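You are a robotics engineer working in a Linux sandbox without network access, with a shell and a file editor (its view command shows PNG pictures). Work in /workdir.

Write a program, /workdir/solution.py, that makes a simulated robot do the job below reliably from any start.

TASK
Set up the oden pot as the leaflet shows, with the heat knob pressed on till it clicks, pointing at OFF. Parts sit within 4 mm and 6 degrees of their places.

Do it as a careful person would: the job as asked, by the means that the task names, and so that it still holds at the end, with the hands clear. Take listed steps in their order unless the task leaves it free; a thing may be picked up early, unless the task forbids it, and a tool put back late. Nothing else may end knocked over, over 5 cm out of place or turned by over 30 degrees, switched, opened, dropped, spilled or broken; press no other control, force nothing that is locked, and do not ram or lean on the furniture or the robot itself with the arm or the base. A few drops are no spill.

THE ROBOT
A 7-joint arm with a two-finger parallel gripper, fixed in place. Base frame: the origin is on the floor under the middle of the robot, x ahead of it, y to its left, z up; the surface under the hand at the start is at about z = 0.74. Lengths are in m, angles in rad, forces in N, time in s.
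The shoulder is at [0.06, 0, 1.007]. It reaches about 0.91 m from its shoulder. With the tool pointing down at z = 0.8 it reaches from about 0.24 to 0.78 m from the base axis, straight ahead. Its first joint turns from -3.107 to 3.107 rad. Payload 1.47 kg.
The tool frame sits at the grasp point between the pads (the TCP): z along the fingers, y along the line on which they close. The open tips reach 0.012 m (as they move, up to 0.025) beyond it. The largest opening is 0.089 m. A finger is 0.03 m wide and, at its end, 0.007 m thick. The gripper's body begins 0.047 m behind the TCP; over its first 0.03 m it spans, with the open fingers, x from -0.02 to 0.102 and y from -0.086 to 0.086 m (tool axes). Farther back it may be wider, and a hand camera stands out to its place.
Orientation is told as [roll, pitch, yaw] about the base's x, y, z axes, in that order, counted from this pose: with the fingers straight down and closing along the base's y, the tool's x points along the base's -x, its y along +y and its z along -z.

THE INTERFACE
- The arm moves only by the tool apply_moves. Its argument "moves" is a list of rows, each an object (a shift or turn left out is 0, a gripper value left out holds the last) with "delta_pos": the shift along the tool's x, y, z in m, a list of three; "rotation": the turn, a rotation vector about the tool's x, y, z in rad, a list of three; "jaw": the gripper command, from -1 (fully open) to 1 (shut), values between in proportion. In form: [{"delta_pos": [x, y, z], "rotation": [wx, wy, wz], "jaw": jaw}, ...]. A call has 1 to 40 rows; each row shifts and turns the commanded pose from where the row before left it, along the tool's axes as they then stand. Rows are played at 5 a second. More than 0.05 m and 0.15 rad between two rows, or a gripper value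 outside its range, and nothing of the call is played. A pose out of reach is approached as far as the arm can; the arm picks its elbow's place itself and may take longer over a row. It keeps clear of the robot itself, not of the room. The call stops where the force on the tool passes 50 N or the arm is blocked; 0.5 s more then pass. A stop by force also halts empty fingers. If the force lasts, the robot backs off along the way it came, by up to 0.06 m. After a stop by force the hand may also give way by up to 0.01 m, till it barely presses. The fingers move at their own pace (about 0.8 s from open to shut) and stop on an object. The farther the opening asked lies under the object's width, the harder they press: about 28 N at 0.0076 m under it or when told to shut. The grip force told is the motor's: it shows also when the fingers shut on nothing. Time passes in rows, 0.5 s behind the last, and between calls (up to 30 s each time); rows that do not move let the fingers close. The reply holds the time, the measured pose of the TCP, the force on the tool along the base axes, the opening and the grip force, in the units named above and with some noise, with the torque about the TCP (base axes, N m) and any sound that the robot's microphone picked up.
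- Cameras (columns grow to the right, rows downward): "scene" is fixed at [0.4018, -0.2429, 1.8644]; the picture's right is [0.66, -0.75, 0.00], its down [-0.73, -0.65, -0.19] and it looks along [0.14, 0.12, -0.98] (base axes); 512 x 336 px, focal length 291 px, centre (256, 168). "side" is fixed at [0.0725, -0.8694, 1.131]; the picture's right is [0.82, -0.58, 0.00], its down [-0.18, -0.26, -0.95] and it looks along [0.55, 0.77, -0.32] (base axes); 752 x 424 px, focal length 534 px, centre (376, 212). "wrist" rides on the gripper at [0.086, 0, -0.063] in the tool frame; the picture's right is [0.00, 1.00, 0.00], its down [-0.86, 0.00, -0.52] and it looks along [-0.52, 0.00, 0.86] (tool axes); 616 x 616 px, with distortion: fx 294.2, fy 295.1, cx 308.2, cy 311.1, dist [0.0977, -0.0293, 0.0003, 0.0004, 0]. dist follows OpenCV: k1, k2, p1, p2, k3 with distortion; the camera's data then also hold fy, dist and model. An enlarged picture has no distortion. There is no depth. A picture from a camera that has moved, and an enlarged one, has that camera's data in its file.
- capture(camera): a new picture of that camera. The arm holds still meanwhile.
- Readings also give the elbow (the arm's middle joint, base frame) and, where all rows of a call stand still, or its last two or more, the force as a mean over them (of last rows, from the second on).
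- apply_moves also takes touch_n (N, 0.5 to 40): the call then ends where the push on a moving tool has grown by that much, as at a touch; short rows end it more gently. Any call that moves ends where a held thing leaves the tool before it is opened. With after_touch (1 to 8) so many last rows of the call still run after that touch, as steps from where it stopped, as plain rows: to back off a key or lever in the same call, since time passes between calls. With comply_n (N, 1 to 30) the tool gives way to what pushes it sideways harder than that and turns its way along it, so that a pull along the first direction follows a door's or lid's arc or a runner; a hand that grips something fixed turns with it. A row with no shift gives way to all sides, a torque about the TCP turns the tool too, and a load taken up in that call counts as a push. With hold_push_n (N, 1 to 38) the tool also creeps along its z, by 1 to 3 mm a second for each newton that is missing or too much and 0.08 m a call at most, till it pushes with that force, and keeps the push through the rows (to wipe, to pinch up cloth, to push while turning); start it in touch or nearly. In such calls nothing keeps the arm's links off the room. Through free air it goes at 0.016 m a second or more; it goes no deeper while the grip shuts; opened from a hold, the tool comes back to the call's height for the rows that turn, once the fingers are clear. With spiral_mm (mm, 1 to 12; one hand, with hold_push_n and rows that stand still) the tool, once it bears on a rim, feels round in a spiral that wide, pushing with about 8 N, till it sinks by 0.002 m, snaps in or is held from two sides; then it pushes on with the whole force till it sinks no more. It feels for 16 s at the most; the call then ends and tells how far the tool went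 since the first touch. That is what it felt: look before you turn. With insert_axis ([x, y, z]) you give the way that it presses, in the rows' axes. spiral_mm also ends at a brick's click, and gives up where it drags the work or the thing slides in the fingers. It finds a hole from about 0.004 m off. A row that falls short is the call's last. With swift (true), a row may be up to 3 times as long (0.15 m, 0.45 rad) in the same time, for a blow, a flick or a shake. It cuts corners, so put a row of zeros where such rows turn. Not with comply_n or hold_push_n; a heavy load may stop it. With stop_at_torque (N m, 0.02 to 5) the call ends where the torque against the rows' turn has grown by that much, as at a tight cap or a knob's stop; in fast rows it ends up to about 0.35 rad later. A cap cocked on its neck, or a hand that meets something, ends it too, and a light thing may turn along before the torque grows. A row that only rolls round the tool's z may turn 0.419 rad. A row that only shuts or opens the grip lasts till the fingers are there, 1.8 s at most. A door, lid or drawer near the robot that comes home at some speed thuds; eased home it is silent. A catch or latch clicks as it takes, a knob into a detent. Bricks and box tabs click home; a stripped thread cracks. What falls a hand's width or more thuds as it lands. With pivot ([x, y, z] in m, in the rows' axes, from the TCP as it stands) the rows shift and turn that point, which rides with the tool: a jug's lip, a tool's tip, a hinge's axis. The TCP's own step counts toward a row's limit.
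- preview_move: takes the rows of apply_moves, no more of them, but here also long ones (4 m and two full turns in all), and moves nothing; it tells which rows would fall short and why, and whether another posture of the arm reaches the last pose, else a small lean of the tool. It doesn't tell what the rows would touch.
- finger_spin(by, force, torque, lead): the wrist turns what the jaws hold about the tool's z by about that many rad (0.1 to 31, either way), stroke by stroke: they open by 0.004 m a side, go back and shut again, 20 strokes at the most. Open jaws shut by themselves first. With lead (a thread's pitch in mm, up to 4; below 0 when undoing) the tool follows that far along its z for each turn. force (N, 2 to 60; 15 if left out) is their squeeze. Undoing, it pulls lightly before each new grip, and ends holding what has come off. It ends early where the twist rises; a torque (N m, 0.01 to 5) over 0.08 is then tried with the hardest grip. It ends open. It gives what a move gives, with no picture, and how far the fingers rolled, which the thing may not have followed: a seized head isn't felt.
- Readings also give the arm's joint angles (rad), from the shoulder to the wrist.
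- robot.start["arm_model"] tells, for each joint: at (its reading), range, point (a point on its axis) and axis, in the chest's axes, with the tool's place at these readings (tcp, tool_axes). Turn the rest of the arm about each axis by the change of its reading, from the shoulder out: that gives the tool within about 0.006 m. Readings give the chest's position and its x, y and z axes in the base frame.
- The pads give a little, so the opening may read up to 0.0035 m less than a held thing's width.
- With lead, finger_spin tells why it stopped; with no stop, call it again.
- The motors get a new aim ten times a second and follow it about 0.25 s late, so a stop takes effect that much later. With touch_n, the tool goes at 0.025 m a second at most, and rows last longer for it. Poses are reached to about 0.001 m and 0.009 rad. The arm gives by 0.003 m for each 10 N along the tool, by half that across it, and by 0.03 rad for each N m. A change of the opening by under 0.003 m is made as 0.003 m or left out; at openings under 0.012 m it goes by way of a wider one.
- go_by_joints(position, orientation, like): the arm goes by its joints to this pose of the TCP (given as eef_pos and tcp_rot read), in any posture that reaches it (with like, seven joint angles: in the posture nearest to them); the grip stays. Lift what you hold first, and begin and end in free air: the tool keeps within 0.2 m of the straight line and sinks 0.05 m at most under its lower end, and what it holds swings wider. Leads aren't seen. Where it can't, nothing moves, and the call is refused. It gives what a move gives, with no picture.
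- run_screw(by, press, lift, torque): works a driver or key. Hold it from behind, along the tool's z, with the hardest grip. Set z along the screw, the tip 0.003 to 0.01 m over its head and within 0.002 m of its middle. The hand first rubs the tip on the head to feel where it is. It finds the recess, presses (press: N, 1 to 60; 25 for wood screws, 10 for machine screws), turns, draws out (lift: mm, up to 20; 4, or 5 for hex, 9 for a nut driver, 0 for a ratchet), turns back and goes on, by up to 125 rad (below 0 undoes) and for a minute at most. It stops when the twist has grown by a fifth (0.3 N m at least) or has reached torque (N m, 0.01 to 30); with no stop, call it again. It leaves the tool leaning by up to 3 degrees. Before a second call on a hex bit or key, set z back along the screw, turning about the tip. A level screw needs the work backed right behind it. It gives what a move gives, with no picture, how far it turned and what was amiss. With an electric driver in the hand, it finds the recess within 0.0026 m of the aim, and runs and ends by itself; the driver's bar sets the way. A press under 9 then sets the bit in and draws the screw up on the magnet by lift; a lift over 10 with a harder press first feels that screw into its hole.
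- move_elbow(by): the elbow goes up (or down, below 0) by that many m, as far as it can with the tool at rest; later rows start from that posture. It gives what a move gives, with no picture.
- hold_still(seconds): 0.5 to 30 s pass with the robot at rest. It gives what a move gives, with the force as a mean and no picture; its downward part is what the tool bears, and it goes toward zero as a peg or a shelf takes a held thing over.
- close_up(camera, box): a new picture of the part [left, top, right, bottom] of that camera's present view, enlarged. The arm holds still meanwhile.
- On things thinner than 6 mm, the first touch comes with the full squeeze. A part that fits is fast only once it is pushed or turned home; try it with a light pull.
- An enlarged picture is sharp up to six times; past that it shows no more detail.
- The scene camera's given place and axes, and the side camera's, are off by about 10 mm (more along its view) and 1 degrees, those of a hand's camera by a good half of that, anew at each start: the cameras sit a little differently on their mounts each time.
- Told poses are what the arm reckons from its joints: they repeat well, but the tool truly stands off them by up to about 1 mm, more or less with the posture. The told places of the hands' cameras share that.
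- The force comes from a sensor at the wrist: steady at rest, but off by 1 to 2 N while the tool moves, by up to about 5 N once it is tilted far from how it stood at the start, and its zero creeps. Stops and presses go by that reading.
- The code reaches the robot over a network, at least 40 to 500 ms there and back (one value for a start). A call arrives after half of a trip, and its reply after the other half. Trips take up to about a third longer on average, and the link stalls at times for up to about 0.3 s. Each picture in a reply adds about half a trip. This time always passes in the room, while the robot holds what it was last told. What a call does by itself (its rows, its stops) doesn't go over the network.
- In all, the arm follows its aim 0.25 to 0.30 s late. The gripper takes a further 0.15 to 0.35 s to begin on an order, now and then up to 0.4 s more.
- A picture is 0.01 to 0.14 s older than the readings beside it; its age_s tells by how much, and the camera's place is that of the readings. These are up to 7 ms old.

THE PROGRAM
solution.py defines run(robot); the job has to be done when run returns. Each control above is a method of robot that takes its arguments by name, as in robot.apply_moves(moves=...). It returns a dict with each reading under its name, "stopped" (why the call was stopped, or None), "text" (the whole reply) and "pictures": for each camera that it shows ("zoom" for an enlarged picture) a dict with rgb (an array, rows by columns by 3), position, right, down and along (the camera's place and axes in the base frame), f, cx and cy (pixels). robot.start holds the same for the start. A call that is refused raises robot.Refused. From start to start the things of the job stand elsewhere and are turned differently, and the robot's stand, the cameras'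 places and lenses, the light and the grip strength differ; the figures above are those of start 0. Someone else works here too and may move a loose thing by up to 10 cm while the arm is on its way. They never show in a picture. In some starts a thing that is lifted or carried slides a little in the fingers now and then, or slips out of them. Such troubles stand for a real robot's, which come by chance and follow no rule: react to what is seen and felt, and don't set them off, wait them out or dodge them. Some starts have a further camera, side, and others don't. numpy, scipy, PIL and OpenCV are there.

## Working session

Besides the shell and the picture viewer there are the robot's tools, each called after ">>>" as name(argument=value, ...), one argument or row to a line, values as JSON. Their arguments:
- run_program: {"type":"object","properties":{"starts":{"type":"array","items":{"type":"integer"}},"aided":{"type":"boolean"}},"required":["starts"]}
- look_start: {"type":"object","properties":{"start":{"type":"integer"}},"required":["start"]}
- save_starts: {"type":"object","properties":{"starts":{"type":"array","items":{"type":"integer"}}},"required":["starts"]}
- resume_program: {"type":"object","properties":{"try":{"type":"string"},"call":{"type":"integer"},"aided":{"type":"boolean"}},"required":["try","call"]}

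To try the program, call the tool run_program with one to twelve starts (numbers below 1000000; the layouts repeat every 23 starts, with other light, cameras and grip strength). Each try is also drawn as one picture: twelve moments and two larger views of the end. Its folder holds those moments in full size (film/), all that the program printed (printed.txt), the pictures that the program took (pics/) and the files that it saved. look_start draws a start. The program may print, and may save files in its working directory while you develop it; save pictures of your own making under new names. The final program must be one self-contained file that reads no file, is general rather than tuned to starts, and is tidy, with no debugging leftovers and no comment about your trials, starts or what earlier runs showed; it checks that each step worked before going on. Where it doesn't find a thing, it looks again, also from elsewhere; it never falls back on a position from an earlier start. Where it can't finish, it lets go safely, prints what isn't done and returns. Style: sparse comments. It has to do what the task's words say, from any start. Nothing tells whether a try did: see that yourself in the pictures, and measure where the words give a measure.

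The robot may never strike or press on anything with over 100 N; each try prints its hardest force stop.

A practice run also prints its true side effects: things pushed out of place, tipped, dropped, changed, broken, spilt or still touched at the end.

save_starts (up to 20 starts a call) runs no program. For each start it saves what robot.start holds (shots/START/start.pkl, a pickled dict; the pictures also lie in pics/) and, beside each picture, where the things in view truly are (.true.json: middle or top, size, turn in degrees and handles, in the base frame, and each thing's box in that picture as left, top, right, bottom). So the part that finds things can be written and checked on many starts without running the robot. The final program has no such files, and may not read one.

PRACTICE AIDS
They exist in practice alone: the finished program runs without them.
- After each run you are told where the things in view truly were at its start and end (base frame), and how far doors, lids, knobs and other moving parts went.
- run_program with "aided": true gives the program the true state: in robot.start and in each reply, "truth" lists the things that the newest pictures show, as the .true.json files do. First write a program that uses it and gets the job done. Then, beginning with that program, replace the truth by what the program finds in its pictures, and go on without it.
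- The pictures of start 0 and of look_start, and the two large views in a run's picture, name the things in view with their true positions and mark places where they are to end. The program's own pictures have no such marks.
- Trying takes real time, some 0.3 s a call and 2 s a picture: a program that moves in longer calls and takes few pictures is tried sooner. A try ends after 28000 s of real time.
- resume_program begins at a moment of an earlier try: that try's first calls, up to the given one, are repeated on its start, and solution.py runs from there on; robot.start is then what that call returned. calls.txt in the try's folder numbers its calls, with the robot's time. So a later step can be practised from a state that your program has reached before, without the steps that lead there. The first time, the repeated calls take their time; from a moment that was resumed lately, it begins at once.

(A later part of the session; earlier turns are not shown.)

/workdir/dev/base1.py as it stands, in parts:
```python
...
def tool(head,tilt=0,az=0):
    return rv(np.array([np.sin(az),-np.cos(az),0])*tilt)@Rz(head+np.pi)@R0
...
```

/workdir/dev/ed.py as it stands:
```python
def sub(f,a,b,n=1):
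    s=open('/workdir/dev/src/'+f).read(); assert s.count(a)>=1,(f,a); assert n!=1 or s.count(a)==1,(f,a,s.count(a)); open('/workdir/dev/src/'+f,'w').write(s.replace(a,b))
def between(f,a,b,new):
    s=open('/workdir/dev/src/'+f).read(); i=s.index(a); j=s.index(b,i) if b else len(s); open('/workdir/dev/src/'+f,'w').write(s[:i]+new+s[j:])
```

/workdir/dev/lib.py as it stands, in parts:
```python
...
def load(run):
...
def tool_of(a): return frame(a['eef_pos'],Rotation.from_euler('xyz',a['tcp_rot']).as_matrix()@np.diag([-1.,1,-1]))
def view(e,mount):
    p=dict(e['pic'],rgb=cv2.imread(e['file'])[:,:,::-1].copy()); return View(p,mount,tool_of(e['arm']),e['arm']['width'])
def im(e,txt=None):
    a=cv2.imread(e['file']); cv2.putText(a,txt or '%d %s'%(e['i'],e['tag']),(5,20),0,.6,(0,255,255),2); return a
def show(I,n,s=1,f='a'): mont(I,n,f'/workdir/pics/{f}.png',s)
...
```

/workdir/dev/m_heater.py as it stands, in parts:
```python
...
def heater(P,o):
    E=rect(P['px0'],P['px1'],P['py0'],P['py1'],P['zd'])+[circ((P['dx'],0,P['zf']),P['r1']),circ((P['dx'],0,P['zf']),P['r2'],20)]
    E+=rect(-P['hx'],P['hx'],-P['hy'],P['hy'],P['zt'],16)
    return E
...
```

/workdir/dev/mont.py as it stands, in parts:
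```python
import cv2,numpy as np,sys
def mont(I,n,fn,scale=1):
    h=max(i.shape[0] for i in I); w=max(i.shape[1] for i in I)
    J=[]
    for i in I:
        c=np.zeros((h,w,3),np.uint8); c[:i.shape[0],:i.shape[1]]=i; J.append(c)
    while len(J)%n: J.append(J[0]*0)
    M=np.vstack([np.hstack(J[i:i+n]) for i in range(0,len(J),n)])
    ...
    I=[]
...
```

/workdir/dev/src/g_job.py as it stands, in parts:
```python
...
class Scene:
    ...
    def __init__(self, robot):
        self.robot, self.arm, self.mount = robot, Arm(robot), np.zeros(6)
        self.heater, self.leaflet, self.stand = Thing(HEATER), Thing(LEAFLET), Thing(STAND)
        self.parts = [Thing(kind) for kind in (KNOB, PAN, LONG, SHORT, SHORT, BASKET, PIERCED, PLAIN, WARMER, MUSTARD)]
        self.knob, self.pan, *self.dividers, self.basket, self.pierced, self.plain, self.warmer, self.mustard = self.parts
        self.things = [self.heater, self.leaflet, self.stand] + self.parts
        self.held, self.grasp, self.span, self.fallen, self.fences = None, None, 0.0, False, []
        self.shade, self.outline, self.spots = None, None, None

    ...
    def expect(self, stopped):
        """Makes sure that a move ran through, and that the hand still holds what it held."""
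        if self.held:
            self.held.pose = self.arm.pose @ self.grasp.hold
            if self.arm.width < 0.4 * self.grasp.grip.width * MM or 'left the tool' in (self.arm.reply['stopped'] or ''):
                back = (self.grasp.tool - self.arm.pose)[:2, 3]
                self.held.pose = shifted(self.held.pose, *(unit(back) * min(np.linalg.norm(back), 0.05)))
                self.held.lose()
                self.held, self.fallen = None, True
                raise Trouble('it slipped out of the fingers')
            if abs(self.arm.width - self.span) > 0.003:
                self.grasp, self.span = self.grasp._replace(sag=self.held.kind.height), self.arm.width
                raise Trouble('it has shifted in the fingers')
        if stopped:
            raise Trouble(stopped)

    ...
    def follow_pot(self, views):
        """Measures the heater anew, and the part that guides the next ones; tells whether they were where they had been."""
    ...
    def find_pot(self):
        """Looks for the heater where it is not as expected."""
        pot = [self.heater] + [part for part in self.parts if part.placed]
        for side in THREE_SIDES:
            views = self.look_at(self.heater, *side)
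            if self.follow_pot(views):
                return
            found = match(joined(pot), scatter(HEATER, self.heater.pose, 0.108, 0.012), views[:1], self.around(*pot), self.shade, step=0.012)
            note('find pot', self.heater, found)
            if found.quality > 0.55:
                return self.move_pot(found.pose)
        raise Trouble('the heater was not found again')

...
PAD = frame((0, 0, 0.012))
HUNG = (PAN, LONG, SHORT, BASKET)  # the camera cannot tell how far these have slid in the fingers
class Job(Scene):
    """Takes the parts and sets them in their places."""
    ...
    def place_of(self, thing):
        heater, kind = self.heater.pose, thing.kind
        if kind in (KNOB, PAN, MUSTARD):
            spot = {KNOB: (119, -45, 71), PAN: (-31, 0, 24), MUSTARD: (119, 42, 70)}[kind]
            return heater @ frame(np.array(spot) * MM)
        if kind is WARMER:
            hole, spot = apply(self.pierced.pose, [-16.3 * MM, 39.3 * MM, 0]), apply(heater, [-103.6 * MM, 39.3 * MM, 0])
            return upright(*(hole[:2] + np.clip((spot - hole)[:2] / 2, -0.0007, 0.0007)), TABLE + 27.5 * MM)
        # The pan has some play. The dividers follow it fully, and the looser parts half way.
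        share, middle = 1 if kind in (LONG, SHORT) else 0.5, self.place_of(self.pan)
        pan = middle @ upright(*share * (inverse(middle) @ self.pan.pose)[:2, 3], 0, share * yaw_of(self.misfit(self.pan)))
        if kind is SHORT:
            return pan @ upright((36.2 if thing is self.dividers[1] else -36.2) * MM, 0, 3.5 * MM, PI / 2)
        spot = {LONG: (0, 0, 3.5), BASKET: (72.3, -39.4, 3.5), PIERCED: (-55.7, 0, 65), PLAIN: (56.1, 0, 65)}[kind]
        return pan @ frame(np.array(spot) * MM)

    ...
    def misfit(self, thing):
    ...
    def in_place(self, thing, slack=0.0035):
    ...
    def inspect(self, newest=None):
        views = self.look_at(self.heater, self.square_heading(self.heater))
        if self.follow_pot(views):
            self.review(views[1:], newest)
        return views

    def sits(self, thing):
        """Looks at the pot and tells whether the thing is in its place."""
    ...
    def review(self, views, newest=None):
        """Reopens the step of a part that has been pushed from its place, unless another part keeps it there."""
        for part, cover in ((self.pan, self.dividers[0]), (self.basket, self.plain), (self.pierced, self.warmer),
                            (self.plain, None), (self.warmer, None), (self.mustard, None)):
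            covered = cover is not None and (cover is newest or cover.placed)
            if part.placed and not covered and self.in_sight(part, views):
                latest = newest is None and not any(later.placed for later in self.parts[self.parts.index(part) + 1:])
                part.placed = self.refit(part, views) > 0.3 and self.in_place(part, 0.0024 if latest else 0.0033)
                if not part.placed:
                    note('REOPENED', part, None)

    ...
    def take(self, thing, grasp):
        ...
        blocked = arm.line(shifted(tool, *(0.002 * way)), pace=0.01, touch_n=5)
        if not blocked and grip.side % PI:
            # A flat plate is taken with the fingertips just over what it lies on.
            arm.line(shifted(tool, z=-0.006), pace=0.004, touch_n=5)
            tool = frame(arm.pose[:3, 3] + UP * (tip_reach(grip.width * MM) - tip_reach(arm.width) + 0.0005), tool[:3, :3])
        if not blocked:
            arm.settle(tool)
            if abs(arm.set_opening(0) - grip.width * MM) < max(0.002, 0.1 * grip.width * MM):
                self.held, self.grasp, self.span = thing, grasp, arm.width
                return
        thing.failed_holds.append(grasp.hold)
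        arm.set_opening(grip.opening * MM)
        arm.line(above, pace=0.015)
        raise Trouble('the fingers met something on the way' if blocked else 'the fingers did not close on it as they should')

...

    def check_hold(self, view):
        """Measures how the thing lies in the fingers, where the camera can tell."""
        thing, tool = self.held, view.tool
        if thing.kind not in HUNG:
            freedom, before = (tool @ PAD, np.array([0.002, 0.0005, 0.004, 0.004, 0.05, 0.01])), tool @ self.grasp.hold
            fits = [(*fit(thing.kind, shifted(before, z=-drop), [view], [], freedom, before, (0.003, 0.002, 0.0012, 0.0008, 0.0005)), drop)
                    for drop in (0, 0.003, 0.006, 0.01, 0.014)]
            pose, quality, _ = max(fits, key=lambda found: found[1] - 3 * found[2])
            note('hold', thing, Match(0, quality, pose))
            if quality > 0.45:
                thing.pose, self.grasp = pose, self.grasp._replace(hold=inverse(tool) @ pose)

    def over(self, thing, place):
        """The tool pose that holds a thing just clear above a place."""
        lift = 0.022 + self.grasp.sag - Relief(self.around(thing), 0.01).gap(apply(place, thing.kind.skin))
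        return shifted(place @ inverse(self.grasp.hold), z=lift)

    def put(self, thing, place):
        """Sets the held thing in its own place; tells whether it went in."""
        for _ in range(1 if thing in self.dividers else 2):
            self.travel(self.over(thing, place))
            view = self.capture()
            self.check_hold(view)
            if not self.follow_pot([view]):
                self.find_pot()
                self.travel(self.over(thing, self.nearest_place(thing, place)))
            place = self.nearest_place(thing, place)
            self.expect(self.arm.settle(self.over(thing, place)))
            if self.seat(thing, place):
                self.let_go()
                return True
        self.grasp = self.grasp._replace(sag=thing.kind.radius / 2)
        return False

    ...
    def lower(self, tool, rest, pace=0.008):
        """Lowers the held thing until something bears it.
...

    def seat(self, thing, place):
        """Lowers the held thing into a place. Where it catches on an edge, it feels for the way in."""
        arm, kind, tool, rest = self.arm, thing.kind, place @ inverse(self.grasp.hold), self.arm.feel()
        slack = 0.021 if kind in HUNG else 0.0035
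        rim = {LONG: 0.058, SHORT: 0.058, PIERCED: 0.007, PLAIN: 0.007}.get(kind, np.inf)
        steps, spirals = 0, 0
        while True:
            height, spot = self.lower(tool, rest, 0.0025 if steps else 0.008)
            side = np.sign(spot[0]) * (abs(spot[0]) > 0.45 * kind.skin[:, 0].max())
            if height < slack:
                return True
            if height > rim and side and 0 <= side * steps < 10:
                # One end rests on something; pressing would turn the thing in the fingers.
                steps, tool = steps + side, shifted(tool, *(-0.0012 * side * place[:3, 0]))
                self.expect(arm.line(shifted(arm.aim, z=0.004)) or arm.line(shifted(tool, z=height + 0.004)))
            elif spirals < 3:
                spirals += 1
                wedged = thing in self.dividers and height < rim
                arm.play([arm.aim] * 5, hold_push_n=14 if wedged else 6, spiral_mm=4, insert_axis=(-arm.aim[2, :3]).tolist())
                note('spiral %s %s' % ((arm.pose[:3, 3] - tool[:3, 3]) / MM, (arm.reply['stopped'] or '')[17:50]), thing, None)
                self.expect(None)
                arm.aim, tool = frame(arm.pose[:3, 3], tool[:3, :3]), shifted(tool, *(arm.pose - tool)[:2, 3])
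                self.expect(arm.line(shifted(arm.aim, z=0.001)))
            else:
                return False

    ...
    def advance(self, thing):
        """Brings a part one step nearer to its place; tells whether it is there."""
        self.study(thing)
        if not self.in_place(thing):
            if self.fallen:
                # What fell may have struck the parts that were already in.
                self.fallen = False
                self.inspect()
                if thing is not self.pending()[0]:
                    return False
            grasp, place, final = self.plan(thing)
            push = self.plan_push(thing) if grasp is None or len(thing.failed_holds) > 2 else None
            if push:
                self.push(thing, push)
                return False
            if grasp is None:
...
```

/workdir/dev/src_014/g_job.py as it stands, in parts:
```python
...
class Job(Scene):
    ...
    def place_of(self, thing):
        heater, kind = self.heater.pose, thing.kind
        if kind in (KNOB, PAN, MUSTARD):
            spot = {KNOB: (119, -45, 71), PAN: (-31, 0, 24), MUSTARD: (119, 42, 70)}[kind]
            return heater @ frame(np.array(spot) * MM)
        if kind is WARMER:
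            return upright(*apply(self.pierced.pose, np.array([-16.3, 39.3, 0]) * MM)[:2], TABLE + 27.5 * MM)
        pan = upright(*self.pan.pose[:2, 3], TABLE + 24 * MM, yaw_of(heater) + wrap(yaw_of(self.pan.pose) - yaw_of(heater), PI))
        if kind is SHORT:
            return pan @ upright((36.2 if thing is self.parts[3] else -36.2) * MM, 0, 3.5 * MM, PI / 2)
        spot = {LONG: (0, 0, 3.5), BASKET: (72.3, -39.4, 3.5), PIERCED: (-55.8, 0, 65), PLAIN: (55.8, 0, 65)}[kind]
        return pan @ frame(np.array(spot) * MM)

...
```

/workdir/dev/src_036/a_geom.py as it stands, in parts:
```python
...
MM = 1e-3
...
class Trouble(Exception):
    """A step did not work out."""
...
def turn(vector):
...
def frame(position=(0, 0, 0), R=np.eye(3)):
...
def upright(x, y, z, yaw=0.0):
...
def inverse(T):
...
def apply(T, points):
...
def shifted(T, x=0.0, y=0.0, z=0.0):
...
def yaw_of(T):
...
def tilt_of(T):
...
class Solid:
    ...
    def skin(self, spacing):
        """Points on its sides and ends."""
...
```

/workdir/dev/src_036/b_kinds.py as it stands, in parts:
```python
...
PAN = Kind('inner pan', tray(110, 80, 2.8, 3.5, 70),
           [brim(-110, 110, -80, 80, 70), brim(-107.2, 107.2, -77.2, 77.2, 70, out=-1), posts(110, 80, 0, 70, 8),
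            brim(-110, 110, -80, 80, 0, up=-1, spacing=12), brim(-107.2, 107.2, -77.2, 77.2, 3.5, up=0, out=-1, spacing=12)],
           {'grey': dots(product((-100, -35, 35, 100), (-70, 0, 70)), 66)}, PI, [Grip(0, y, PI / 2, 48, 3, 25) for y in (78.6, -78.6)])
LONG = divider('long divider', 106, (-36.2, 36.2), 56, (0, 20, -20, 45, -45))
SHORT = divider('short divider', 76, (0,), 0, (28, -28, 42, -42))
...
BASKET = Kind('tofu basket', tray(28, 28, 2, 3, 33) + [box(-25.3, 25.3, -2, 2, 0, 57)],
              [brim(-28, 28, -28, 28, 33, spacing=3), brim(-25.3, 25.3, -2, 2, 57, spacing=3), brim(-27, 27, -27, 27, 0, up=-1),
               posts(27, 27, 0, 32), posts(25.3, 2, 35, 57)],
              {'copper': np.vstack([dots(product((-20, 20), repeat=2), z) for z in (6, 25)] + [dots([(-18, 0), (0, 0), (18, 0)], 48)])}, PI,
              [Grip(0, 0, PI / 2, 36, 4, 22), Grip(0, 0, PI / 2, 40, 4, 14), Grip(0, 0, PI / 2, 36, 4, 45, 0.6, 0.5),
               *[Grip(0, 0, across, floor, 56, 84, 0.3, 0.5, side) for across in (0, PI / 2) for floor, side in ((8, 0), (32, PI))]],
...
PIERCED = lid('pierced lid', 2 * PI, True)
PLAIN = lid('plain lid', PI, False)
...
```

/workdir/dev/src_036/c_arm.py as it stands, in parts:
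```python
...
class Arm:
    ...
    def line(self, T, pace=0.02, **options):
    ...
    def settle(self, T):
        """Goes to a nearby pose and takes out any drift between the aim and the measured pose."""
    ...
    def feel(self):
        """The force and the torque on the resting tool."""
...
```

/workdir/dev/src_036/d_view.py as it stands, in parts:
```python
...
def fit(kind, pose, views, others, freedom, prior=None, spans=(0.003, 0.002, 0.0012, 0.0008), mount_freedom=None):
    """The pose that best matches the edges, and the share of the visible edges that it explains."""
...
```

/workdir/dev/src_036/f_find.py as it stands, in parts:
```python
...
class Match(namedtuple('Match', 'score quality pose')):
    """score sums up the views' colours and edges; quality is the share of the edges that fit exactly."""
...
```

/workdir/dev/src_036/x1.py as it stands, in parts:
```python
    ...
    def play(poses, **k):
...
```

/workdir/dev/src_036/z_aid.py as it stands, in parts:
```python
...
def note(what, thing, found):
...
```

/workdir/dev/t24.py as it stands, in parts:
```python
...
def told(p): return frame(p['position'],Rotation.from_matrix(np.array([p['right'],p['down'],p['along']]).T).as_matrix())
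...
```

```bash
cd /workdir/dev; for r in 036_start273 036_start268 032_start252; do echo $r; sed 's/  */ /g' ../runs/$r/dev.txt | cut -c1-170 | awk '/plain lid: final/{p=1} /sake warmer: measure/{p=0} p'; done; python - <<'E'
from lib import *
P=load('036_start273'); os.path.exists('/workdir/pics/a.png') and os.remove('/workdir/pics/a.png')
show([im(P[i]) for i in (36,37,38,39,41,50)],3,.62)
for i in (36,37,38,39): print(i,[ (t['centre'],t.get('tilt')) for t in P[i]['truth'] if t['name']=='inner pan'],P[i]['arm']['eef_pos'],P[i]['arm']['width'])
E
```

```text
036_start273
683/118 plain lid: final [ 0. 0. 1.57 17. 12. 35. 0. 0. 0. ] [ 0.75 -0.54 0.79 -0.27 -0.13 -1.11] -> [ 0.44 -0.29 0.87 -0.29 -0.08 -1.31]
689/119 plain lid: confirm s0.00 q0.93 moved [ 0.2 -0.1 -0.1] err [-0.2 0.2 -0.1] y0.4 t0/0
700/120 plain lid: hold s0.00 q0.90 moved [ 0. -0.3 -0.1] err [ 0. 0.5 -0.1] y0.3 t0/0
700/120 oden heater: pot s0.00 q0.94 moved [-0.6 -0.3 -0. ] err [-0.2 0.6 0. ] y-0.3 t0/0
700/120 pierced lid: refit s0.00 q0.47 moved [0.9 0.4 0. ] err [0.1 0.1 0. ] y-0.1 t0/0
705/120 plain lid: lower h 4.3 f [ 0.63 -0.04 1.92]
706/120 plain lid: lowered h 4.3 spot [-54.61 7.91 -0.24]
707/120 plain lid: spiral [ 3.37 2.31 -1.5 ] 
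709/120 plain lid: lowered h -1.5 spot [0. 0. 0.]
715/122 oden heater: pot s0.00 q0.92 moved [0.8 0.4 0. ] err [0.6 1. 0. ] y-0.5 t0/0
715/122 pierced lid: refit s0.00 q0.92 moved [1.8 0.7 0. ] err [-0.1 0.2 0. ] y-0.3 t0/0
715/122 pierced lid: refit s0.00 q0.92 moved [-0. -0. 0.] err [-0.1 0.1 0. ] y-0.3 t0/0
715/122 pierced lid: error [-1.35 2.8 0. ] 0.3
716/123 plain lid: check free 0.95 s0.00 q0.95 moved [0.5 0.7 1.4] err [0.1 0.9 0. ] y-0.5 t0/0
716/123 plain lid: error [ 1.85 -3.09 -0. ] 1.1
718/123 oden heater: unwind [ 0.7 0.23 -1. 1.31 0.2 1.71 -0.14]
731/129 plain lid: measure free s3.39 q0.94 moved [-0.2 -0.2 -0.3] err [-0.1 0.6 -0.3] y-0.4 t0/0
731/129 oden heater: pot s0.00 q0.97 moved [-0.4 -0.2 -0. ] err [0.3 0.8 0. ] y-0.4 t0/0
731/129 pierced lid: refit s0.00 q0.93 moved [0.4 0. 0. ] err [-0.3 0. 0. ] y-0.2 t0/0
731/129 plain lid: error [ 1.81 -3.23 -0.29] 1.1
744/135 plain lid: measure free s3.15 q0.95 moved [-0.1 0.1 0.2] err [-0.2 0.9 -0.1] y-0.5 t0/0
744/135 plain lid: error [ 1.92 -3.15 -0.05] 1.1
744/135 plain lid: final [ 0. 0. 1.57 17. 12. 35. 0. 0. 0. ] [ 0.45 -0.3 0.87 -0.01 -0. -1.28] -> [ 0.44 -0.31 0.87 -0. 0. -1.29]
747/135 oden heater: unwind [ 0.76 0.25 -1.09 1.32 0.22 1.7 -0.15]
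752/136 plain lid: confirm s0.00 q0.91 moved [-0.1 -0.4 0.1] err [-0.3 0.5 0. ] y-0.4 t0/0
763/137 plain lid: hold s0.00 q0.89 moved [-0.2 0.5 0.3] err [-0.5 0.4 -0.3] y-0.5 t1/1
763/137 oden heater: pot s0.00 q0.91 moved [-0.2 -0.4 -0. ] err [0.1 0.5 0. ] y-0.5 t0/0
763/137 pierced lid: refit s0.00 q0.56 moved [-0.8 1.2 0. ] err [-1. 0.8 0. ] y-0.3 t0/0
766/137 plain lid: lowered h -0.1 spot [0. 0. 0.]
772/139 oden heater: pot s0.00 q0.90 moved [0.4 0.6 0. ] err [0.5 1.1 0. ] y-0.5 t0/0
772/139 pierced lid: refit s0.00 q0.94 moved [ 0.4 -0.9 0. ] err [-0.2 0.5 0. ] y-0.4 t0/0
772/139 pierced lid: refit s0.00 q0.95 moved [-0. -0. 0.] err [-0.3 0.5 0. ] y-0.4 t0/0
772/139 pierced lid: error [-1.63 2.72 0. ] 0.2
773/140 plain lid: check free 0.90 s0.00 q0.90 moved [0.3 0.5 0.1] err [0.2 1. 0. ] y-0.5 t0/0
773/140 plain lid: error [-0.16 -0.37 -0. ] 0.1
036_start268
336/90 plain lid: final [-15. 0. 1.57 17. 12. 35. 0. 0. 0. ] [ 0.63 -0.34 0.78 -0. 0. 0.38] -> [ 0.38 0.31 0.87 0. -0. -0.64]
341/91 plain lid: confirm s0.00 q0.89 moved [-0. -0. 0.3] err [ 0.3 -1.1 0.3] y0.2 t0/0
351/92 plain lid: hold s0.00 q0.88 moved [-0.2 -0.3 0.7] err [ 0.8 -1.3 0.6] y-0.1 t0/0
351/92 oden heater: pot s0.00 q0.00 moved [0. 0. 0.] err [1.3 0.5 0. ] y-0.5 t0/0
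351/92 pierced lid: refit s0.00 q0.89 moved [-0.1 -0.6 0. ] err [ 0.6 -1.1 0. ] y-0.1 t0/0
356/92 plain lid: lower h 8.3 f [0.71 0.26 2.13]
357/92 plain lid: lowered h 8.3 spot [ 52.51 -51.34 -0. ]
362/92 plain lid: lower h 5.4 f [0.41 0.23 1.75]
363/92 plain lid: lowered h 5.4 spot [-48.1 31.02 -0.33]
 !! 364 apply_moves None stopped in row 5: it sank and bears again, or is held from two sides; the commanded pose is now the measured one
364/92 plain lid: spiral [-0.51 2.49 -0.34] it sank and bears again, or is h
366/92 plain lid: lowered h 0.1 spot [0. 0. 0.]
373/94 oden heater: pot s0.00 q0.90 moved [0.1 0.1 0. ] err [1.4 0.7 0. ] y-0.4 t0/0
373/94 pierced lid: refit s0.00 q0.87 moved [0.6 1.6 0. ] err [ 1.3 -0.3 0. ] y0.1 t0/0
373/94 pierced lid: refit s0.00 q0.89 moved [-0. 0. 0.] err [ 1.3 -0.2 0. ] y0.1 t0/0
373/94 pierced lid: error [ 0.39 -1.09 0. ] 0.3
374/95 plain lid: check free 0.88 s0.00 q0.88 moved [0.6 0.8 0.1] err [ 1.7 -0.1 0. ] y0.3 t0/0
374/95 plain lid: error [-2.1 2.95 0. ] 0.5
389/101 plain lid: measure free s3.46 q0.84 moved [-0.6 0.2 -0.2] err [ 1.2 0. -0.2] y0.3 t0/0
389/101 oden heater: pot s0.00 q0.86 moved [-0.2 0.6 -0. ] err [1.2 1.3 0. ] y-0.2 t0/0
389/101 pierced lid: refit s0.00 q0.89 moved [-0.5 -0.4 -0. ] err [0.7 0.3 0. ] y0.1 t0/0
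389/101 plain lid: error [-2.32 2.59 -0.22] 0.3
389/101 plain lid: true up [ 1.35 -3.21] -0.3
394/102 plain lid: confirm s0.00 q0.83 moved [-0.1 -0.3 0.3] err [ 1.1 -0.3 0.1] y0.2 t0/0
405/104 oden heater: pot s0.00 q0.90 moved [-0.2 -0.4 0. ] err [1. 0.9 0. ] y-0.4 t0/0
405/104 pierced lid: refit s0.00 q0.90 moved [0.5 0.7 0. ] err [0.9 0.3 0. ] y0.0 t0/0
405/104 pierced lid: refit s0.00 q0.89 moved [-0. 0.1 0. ] err [0.9 0.4 0. ] y0.0 t0/0
405/104 pierced lid: error [ 0.57 -1.42 0. ] 0.3
406/105 plain lid: check free 0.88 s0.00 q0.89 moved [-0.3 0.3 -0.3] err [0.4 0.1 0. ] y0.0 t0/0
406/105 plain lid: error [-0.12 0.46 -0. ] 0.3
032_start252
366/96 plain lid: final [ 0. 0. 1.57 17. 12. 35. 0. 0. 0. ] [ 0.74 -0.42 0.79 -0.38 -0.12 -1.26] -> [ 0.46 -0.12 0.88 0.4 0.01 1.58]
370/97 plain lid: confirm s0.00 q0.87 moved [ 0.4 0.7 -0. ] err [-0.3 -0. -0. ] y-0.4 t0/0
379/98 plain lid: hold s0.00 q0.79 moved [ 0.1 -0.4 -0.2] err [-0. -0.4 -0.1] y-0.1 t1/0
379/98 oden heater: pot s0.00 q0.92 moved [ 0.2 -0.7 0. ] err [ 1.1 -0.3 -0. ] y0.2 t0/0
379/98 pierced lid: refit s0.00 q0.76 moved [-0.4 0.8 -0. ] err [-0.2 -0.6 -0. ] y-0.0 t0/0
384/98 plain lid: lower h 8.2 f [ 0.51 -0.26 2.07]
385/98 plain lid: lowered h 8.2 spot [50.26 2.6 -0.09]
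 !! 386 apply_moves None stopped in row 5: it sank and bears again, or is held from two sides; the commanded pose is now the measured one
386/98 plain lid: spiral [ 1.82 0.5 -1.07] [1.0, 0.0, 0.0], [0.0, 1.0, 0.0], [0.0, 0.0, 1.0]] stops so far: 2, the hardest at 84 N stopped in row 5: it sank and bears aga
388/98 plain lid: lowered h -1.1 spot [0. 0. 0.]
394/100 oden heater: pot s0.00 q0.92 moved [0.1 0.8 0. ] err [ 1.2 0.5 -0. ] y0.1 t0/0
394/100 pierced lid: refit s0.00 q0.93 moved [ 2.1 -2.2 -0. ] err [-0.1 0. -0. ] y0.0 t0/0
394/100 pierced lid: refit s0.00 q0.94 moved [ 0.1 0.1 -0. ] err [ 0. 0.2 -0. ] y0.0 t0/0
394/100 pierced lid: error [-0.02 -1.9 -0. ] -0.0
395/101 plain lid: check free 0.93 s0.00 q0.90 moved [ 0.1 -0.9 0.6] err [ 0.1 -0.3 -0. ] y0.3 t0/0
395/101 plain lid: error [-1.37 2.22 0. ] 0.3
395/101 plain lid: true up [-2.35 -1.13] -0.3
400/102 plain lid: confirm s0.00 q0.90 moved [-0.3 -0.6 0.1] err [-0.2 -0.9 0.1] y0.3 t0/0
411/104 oden heater: pot s0.00 q0.91 moved [-0.3 -0.2 0. ] err [ 0.9 0.3 -0. ] y0.1 t0/0
411/104 pierced lid: refit s0.00 q0.85 moved [-0.1 -0.3 -0. ] err [-0.3 -0.3 -0. ] y-0.0 t0/0
411/104 pierced lid: refit s0.00 q0.86 moved [ 0. 0.1 -0. ] err [-0.3 -0.2 -0. ] y0.0 t0/0
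411/104 pierced lid: error [-0.15 -1.9 -0. ] -0.0
412/105 plain lid: check free 0.90 s0.00 q0.93 moved [ 0.1 -0.6 -0. ] err [ 0.7 0.1 -0. ] y0.1 t0/0
412/105 plain lid: error [0.21 0.24 0. ] 0.0
36 [([0.35, 0.195, 0.775], 0)] [0.4282, 0.1871, 0.8606] 0.0248
37 [([0.477, -0.077, 0.846], 9)] [0.4037, -0.0744, 0.9055] 0.0043
38 [([0.465, -0.076, 0.826], 22)] [0.4035, -0.0744, 0.905] 0.0056
39 [([0.51, -0.202, 0.984], 38)] [0.4639, -0.2051, 1.0796] 0.0056
```

View /workdir/pics/a.png

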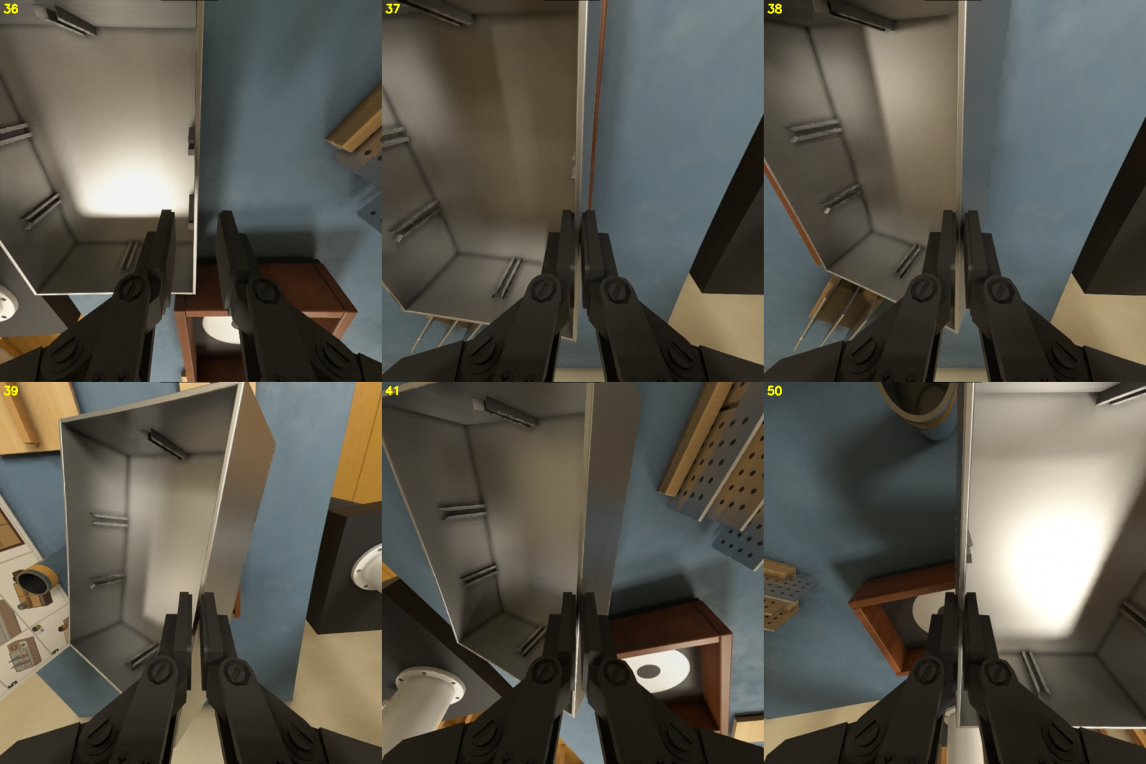

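```bash
cd /workdir/dev; cat > t47.py <<'E'
from lib import *
np.set_printoptions(precision=1,suppress=True,linewidth=200)
rows=[]
for d in sorted(glob.glob('/workdir/runs/0[23]*')):
    if not os.path.exists(d+'/log.pkl'): continue
    L=pickle.load(open(d+'/log.pkl','rb')); on=False; k=-1
    for i,e in enumerate(L):
        k+='pic' in e
        for n in e.get('notes',[]):
            if n[0].startswith('final') or n[0].startswith('fetch'): on=n[1]=='inner pan'; w0=None
        if on and w0 is None and 'width' in e and e['width']<.008: w0=e['width']
        if on and e['call']=='capture' and 'hold' in e and 'truth' in e:
            t=[t for t in e['truth'] if t['name']=='inner pan']
            if not t: continue
            t=t[0]; T=tool_of(e['arm']); want=apply(T@e['hold'],[0,0,.035]); dd=T[:3,:3].T@(np.array(t['centre'])-want)*1000
            rows.append((d.split('/')[-1],k,t.get('tilt',0),dd,w0*1000,e['arm']['width']*1000,[x['finger_force'] for x in L[:i] if 'finger_force' in x][-1]))
            on=False
pickle.dump(rows,open('panrows.pkl','wb'))
print(len(rows)); 
for r in sorted(rows,key=lambda r:-r[3][2])[:14]: print(r[0],r[1],'tilt',r[2],r[3],'w %.1f -> %.1f F %.0f'%r[4:])
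print('median',np.median([r[2] for r in rows]),np.median([r[3] for r in rows],0),np.percentile([r[5] for r in rows],[5,50,95]),np.percentile([r[6] for r in rows],[0,5,50,95]))
E
python t47.py
```

```text
58
029_start230 28 tilt 12 [ 0.5 -8.4 24.7] w 2.7 -> 4.8 F 27
036_start273 37 tilt 9 [ 0.3  5.  21.3] w 2.9 -> 4.3 F 26
028_start235 36 tilt 4 [ 0.2 -1.9 14.1] w 2.9 -> 3.6 F 26
028_start231 28 tilt 2 [-0.3  1.4 10.2] w 2.7 -> 3.2 F 26
020_start19 32 tilt 2 [ 0.3 -1.1 10. ] w 2.7 -> 3.2 F 26
036_start273 50 tilt 2 [-0.4 -1.7  9.4] w 2.9 -> 3.2 F 26
033_start252 30 tilt 2 [-0.   0.9  7.8] w 2.8 -> 3.2 F 26
031_start247 30 tilt 2 [ 0.2 -1.2  7.5] w 2.7 -> 3.2 F 26
029_start238 30 tilt 2 [2.3 1.  5.8] w 2.9 -> 3.2 F 25
036_start266 30 tilt 1 [-0.3 -1.   2.7] w 3.2 -> 3.2 F 25
028_start230 34 tilt 1 [-0.5 -0.8  2.3] w 2.7 -> 3.2 F 25
036_start271 32 tilt 1 [-0.5  0.4  2.2] w 2.9 -> 3.1 F 25
034_start258 24 tilt 1 [ 1.  -0.9  2.1] w 2.7 -> 3.2 F 25
033_start257 28 tilt 1 [-0.2 -0.6  2.1] w 2.7 -> 3.3 F 25
median 1.0 [-0.  -0.2  1.7] [3.  3.2 3.3] [24.8 25.  25.6 25.9]
```

```bash
cd /workdir/dev; grep -hE "lid: (lowered|spiral)" ../runs/03[2-6]*/dev.txt | sed 's/  */ /g' | awk '{ if ($0 ~ /spiral/ || $6 > 2.4) print substr($0,1,80); else n++ } END {print n, "clean"}'; echo; grep -H "find pot" ../runs/0[23]*/dev.txt | sed 's/  */ /g; s/..\/runs\///; s/\/dev.txt//' | cut -c1-140; echo; grep -hE "(basket|warmer|pan|mustard pot|knob): (lowered|spiral)" ../runs/03[2-6]*/dev.txt | sed 's/  */ /g' | awk '{ if ($0 ~ /spiral/ || $6 > 3.4) print substr($0,1,80); else n++ } END {print n, "clean"}' | grep -v "inner pan" | head -30
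```

```text
385/98 plain lid: lowered h 8.2 spot [50.26 2.6 -0.09]
386/98 plain lid: spiral [ 1.82 0.5 -1.07] [1.0, 0.0, 0.0], [0.0, 1.0, 0.0], [0.
357/92 plain lid: lowered h 8.3 spot [ 52.51 -51.34 -0. ]
363/92 plain lid: lowered h 5.4 spot [-48.1 31.02 -0.33]
364/92 plain lid: spiral [-0.51 2.49 -0.34] it sank and bears again, or is h
554/136 plain lid: lowered h 2.6 spot [29.04 -0.6 0.09]
706/120 plain lid: lowered h 4.3 spot [-54.61 7.91 -0.24]
707/120 plain lid: spiral [ 3.37 2.31 -1.5 ] 
50 clean

036_start273:162/40 oden heater: find pot s0.11 q0.62 moved [100.4 -98.1 -0. ] err [ 99.6 -97.3 0. ] y-104.2 t0/0 <<<
036_start273:237/52 oden heater: find pot s0.24 q0.72 moved [-118.6 -78.7 0. ] err [ -19. -176. 0.] y164.7 t0/0 <<<
036_start273:357/55 oden heater: find pot s0.18 q0.71 moved [-94.6 122.1 0. ] err [-113.5 -53.9 0. ] y59.6 t0/0 <<<
036_start273:479/66 oden heater: find pot s1.10 q0.88 moved [115. 53.9 -0. ] err [0.5 1. 0. ] y-0.4 t0/0

64/20 heat knob: lowered h 9.3 spot [ 23.76 -14.12 -0.13]
65/20 heat knob: spiral [-1.13 0.2 -0.19] 0.0001, 0.0001, 1.0069] chest axes: [[
288/76 tofu basket: lowered h 58.7 spot [46.52 19.37 0.87]
66/20 heat knob: lowered h 7.8 spot [ -3.1 -23.52 0.08]
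67/20 heat knob: spiral [-3.85 2.39 0.32] 
275/68 tofu basket: lowered h 5.0 spot [-27.69 8.97 0.02]
444/106 mustard pot: lowered h 5.0 spot [-26.62 -4.97 -0.21]
445/106 mustard pot: spiral [-1.42 0.84 -0.07] it sank and bears again, or is h
61/18 heat knob: lowered h 8.7 spot [4.53 0.23 0.03]
62/18 heat knob: spiral [-0.03 0.98 -0.18] it sank and bears again, or is h
62/18 heat knob: lowered h 9.3 spot [-10.59 -4.36 -0.02]
63/18 heat knob: spiral [-0.68 -0.47 0.51] it sank and bears again, or is h
272/68 tofu basket: lowered h 5.5 spot [29.39 19.3 -0.07]
147 clean
```

```bash
cd /workdir/dev; cat > t48.py <<'E'
from lib import *
from multiprocessing import Pool
np.set_printoptions(precision=1,suppress=True,linewidth=200)
rows=sorted(pickle.load(open('panrows.pkl','rb')),key=lambda r:-r[3][2])
rows+=[('036_start273',38,22),('036_start273',39,38)]
def one(r):
    try: P=load(r[0])
    except Exception as x: return None
    e=P[r[1]]; v=view(e,e['mount']); tool=v.tool; before=tool@e['hold']; t=[t for t in e['truth'] if t['name']=='inner pan'][0]
    side=np.sign(apply(inverse(tool)@before,[0,0,0])[1]); axes=tool@PAD
    freedom=(axes,np.array([0.002,0.0005,0.006,0.1,0.05,0.01])); fits=[]
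    for drop,roll in ((0,0),(.004,.02),(.008,.035),(.012,.1),(.014,.2),(.016,.3)):
        st=axes@frame((0,0,drop),turn([side*roll,0,0]))@inverse(axes)@before
        fits.append((*fit(PAN,st,[v],[],freedom,st,(0.003,0.002,0.0012,0.0008,0.0005)),drop))
    pose,q,_=max(fits,key=lambda f:f[1]-3*f[2])
    err=tool[:3,:3].T@(apply(pose,[0,0,.035])-t['centre'])*1000
    return '%s %d true tilt %d est %.1f q %.2f err %s  all %s'%(r[0],r[1],t.get('tilt',0),np.degrees(tilt_of(pose)),q,err,' '.join('%.2f/%.0f'%(f[1],np.degrees(tilt_of(f[0]))) for f in fits)),err,np.degrees(tilt_of(pose))-t.get('tilt',0),q
with Pool(2) as p: R=[r for r in p.map(one,rows) if r]
for r in R[:12]+R[-2:]: print(r[0])
E=np.array([np.r_[r[1],r[2],r[3]*10] for r in R[:-2]]); print(len(E),E.mean(0),E.std(0),np.abs(E).max(0),E[:,4].min())
E
python t48.py
```

```text
029_start230 28 true tilt 12 est 11.7 q 0.75 err [-0.4  1.   2.5]  all 0.39/2 0.40/3 0.41/3 0.46/5 0.75/12 0.34/18
036_start273 37 true tilt 9 est 2.2 q 0.49 err [ -1.2  -5.8 -16.4]  all 0.49/2 0.44/1 0.44/1 0.42/5 0.38/11 0.14/16
028_start235 36 true tilt 4 est 3.9 q 0.66 err [ 1.2 -0.6  3.1]  all 0.53/0 0.57/1 0.53/1 0.66/4 0.22/13 0.18/16
028_start231 28 true tilt 2 est 2.5 q 0.77 err [ 0.8 -0.3  0.1]  all 0.54/1 0.59/1 0.77/2 0.67/3 0.29/12 0.13/18
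020_start19 32 true tilt 2 est 1.6 q 0.71 err [-0.2  0.3  0.5]  all 0.59/2 0.58/2 0.71/2 0.39/4 0.33/13 0.11/17
036_start273 50 true tilt 2 est 2.1 q 0.72 err [0.1 1.  1.4]  all 0.59/2 0.65/2 0.72/2 0.39/6 0.37/11 0.16/17
033_start252 30 true tilt 2 est 1.7 q 0.69 err [ 0.8 -0.1 -2. ]  all 0.52/2 0.69/2 0.61/2 0.44/4 0.28/13 0.10/18
031_start247 30 true tilt 2 est 1.7 q 0.73 err [-0.4  0.5  1.8]  all 0.59/2 0.69/2 0.73/2 0.42/5 0.24/12 0.16/17
029_start238 30 true tilt 2 est 2.0 q 0.72 err [-3.1 -0.6  0.4]  all 0.58/4 0.72/2 0.67/2 0.50/3 0.33/12 0.21/19
036_start266 30 true tilt 1 est 0.7 q 0.59 err [-0.4  0.7 -1. ]  all 0.59/1 0.57/1 0.44/3 0.44/4 0.19/13 0.18/17
028_start230 34 true tilt 1 est 1.4 q 0.68 err [0.7 0.1 2.3]  all 0.64/1 0.68/1 0.69/1 0.42/3 0.27/12 0.13/18
036_start271 32 true tilt 1 est 2.1 q 0.70 err [-0.1  0.  -3.5]  all 0.70/2 0.66/2 0.63/2 0.40/3 0.28/12 0.17/19
036_start273 38 true tilt 22 est 0.2 q 0.56 err [ -0.4 -18.  -24.7]  all 0.35/2 0.35/2 0.56/0 0.36/4 0.32/12 0.25/19
036_start273 39 true tilt 38 est 0.8 q 0.18 err [ 11.  -33.5 -59.8]  all 0.18/1 0.11/2 0.12/1 0.16/5 0.14/12 0.17/17
58 [-0.   0.1 -0.1  0.1  7.1] [1.  0.9 2.7 1.  0.5] [ 3.1  5.8 16.4  6.8  7.9] 4.8936170212765955
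```

```bash
cd /workdir/dev; python - <<'E'
from ed import *
f='g_job.py'
sub(f,"if found.quality > 0.55:\n                return self.move_pot","if found.quality > 0.55 and found.score > 0.6:\n                return self.move_pot")
sub(f,"        raise Trouble('the heater was not found again')","        self.recheck = True\n        raise Trouble('the heater was not found again')")
sub(f,"self.span, self.fallen, self.fences","self.span, self.recheck, self.fences")
sub(f,"self.held, self.fallen = None, True","self.held, self.recheck = None, True")
sub(f,"""            if self.fallen:
                # What fell may have struck the parts that were already in.
                self.fallen = False
""","""            if self.recheck:
                # What fell or caught may have shifted the parts that were already in.
                self.recheck = False
""")
sub(f,"""            self.review(views[1:], newest)
        return views""","""            self.review(views[1:], newest)
        else:
            self.find_pot()
        return views""")
sub(f,"""        # The pan has some play. The dividers follow it fully, and the looser parts half way.
        share, middle = 1 if kind in (LONG, SHORT) else 0.5, self.place_of(self.pan)
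        pan = middle @ upright(*share * (inverse(middle) @ self.pan.pose)[:2, 3], 0, share * yaw_of(self.misfit(self.pan)))
""","""        # The pan has some play. Parts follow it fully where they fit closely, and else half way.
        shares, middle = {LONG: (1, 1), SHORT: (1, 1), BASKET: (0.5, 0.5)}.get(kind, (1, 0.5)), self.place_of(self.pan)
        pan = middle @ upright(*shares * (inverse(middle) @ self.pan.pose)[:2, 3], 0, shares[1] * yaw_of(self.misfit(self.pan)))
""")
sub(f,"PLAIN: (56.1, 0, 65)","PLAIN: (55.8, 0, 65)")
sub(f,"self.in_place(part, 0.0024 if latest else 0.0033)","self.in_place(part, 0.0024 if latest or part is self.pierced else 0.0033)")
sub(f,"self.held, self.grasp, self.span = thing, grasp, arm.width","self.held, self.grasp, self.span = thing, grasp._replace(sag=0.02 * (thing is self.pan)), arm.width")
between(f,"    def check_hold(self, view):","    def over(self, thing, place):",'''    def check_hold(self, view):
        """Measures how the thing lies in the fingers, where that can be told."""
        thing, tool, hold = self.held, view.tool, self.grasp.hold
        if thing is self.pan:
            # Once it has slid, the pan's weight pries the fingers apart; their opening tells how far it leans.
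            lean = np.sign(hold[1, 3]) * 117 * (view.width - 0.003) * (view.width > 0.0035)
            pivot = frame((0, 0, 0.018))
            hold = pivot @ frame(R=turn([lean - np.arctan2(hold[1, 2], -hold[2, 2]), 0, 0])) @ inverse(pivot) @ hold
            note('lean %.1f' % np.degrees(lean), thing, Match(0, 0, tool @ hold))
        elif thing.kind not in HUNG:
            freedom, before = (tool @ PAD, np.array([0.002, 0.0005, 0.004, 0.004, 0.05, 0.01])), tool @ hold
            fits = [(*fit(thing.kind, shifted(before, z=-drop), [view], [], freedom, before, (0.003, 0.002, 0.0012, 0.0008, 0.0005)), drop)
                    for drop in (0, 0.003, 0.006, 0.01, 0.014)]
            pose, quality, _ = max(fits, key=lambda found: found[1] - 3 * found[2])
            note('hold', thing, Match(0, quality, pose))
            if quality > 0.45:
                hold = inverse(tool) @ pose
        thing.pose, self.grasp = tool @ hold, self.grasp._replace(hold=hold)

''')
sub(f,"""            if not self.follow_pot([view]):
""","""            # The pan may hide all of the heater.
            if not self.follow_pot([view]) and thing is not self.pan:
""")
sub(f,"""        self.grasp = self.grasp._replace(sag=thing.kind.radius / 2)
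        return False""","""        self.grasp, self.recheck = self.grasp._replace(sag=thing.kind.radius / 2), True
        return False""")
between(f,"    def seat(self, thing, place):","                spirals += 1",'''    def seat(self, thing, place):
        """Lowers the held thing into a place. Where it catches on an edge, it feels for the way in."""
        arm, kind, tool, rest = self.arm, thing.kind, place @ inverse(self.grasp.hold), self.arm.feel()
        slack, size = 0.021 if kind in HUNG else 0.0035, np.maximum(kind.skin[:, :2].max(0), 0.05)
        rim = {LONG: 0.058, SHORT: 0.058, PAN: 0, PIERCED: 0, PLAIN: 0}.get(kind, np.inf)
        steps, spirals, last_way, last_height = 0, 0, np.zeros(3), 0
        while True:
            height, spot = self.lower(tool, rest, 0.0025 if steps else 0.008)
            if height < slack:
                return True
            axis = np.argmax(abs(spot[:2]) / size)
            way = -np.sign(spot[axis]) * place[:3, axis]
            onward = way @ last_way > -0.5 or height < last_height - 0.002
            if height > rim and abs(spot[axis]) > 0.45 * size[axis] and onward and steps < 10:
                # One side rests on something; pressing would turn the thing in the fingers, or drag what is under it.
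                steps, tool, last_way, last_height = steps + 1, shifted(tool, *(0.0012 * way)), way, height
                lift = 0.004 if kind in HUNG else 0.002
                self.expect(arm.line(shifted(arm.aim, z=lift)) or arm.line(shifted(tool, z=height + lift)))
            elif spirals < 3 and thing is not self.pan:
''')
E
cat > src/x3.py <<'E'

def _take(job, thing, grasp, _take=Job.take):
    rnd = job.__dict__.setdefault('rnd', np.random.default_rng(int(job.heater.pose[0, 3] * 1e6)))
    if thing is job.pan and not getattr(thing, 'forced', 0):
        thing.forced = 1; up = rnd.uniform(.009, .012); note('forced shallow %.1f' % (up / MM), thing, None)
        grasp = grasp._replace(tool=shifted(grasp.tool, z=up))
    return _take(job, thing, grasp)
Job.take = _take
def _seat(job, thing, place, _seat=Job.seat):
    if thing in (job.plain, job.pierced) and not getattr(thing, 'forced', 0):
        thing.forced = 1; dx = -.002 if thing is job.pierced else job.rnd.choice([-.003, .003]); note('forced off %.1f' % (dx / MM), thing, None)
        place = shifted(place, *(dx * job.heater.pose[:3, 0])); job.arm.settle(job.over(thing, place))
    return _seat(job, thing, place)
Job.seat = _seat
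Job.pending = lambda job: [part for part in (job.pan, job.pierced, job.plain) if not part.placed]
E
sh build.sh x3.py
```

```text
(no output)
```

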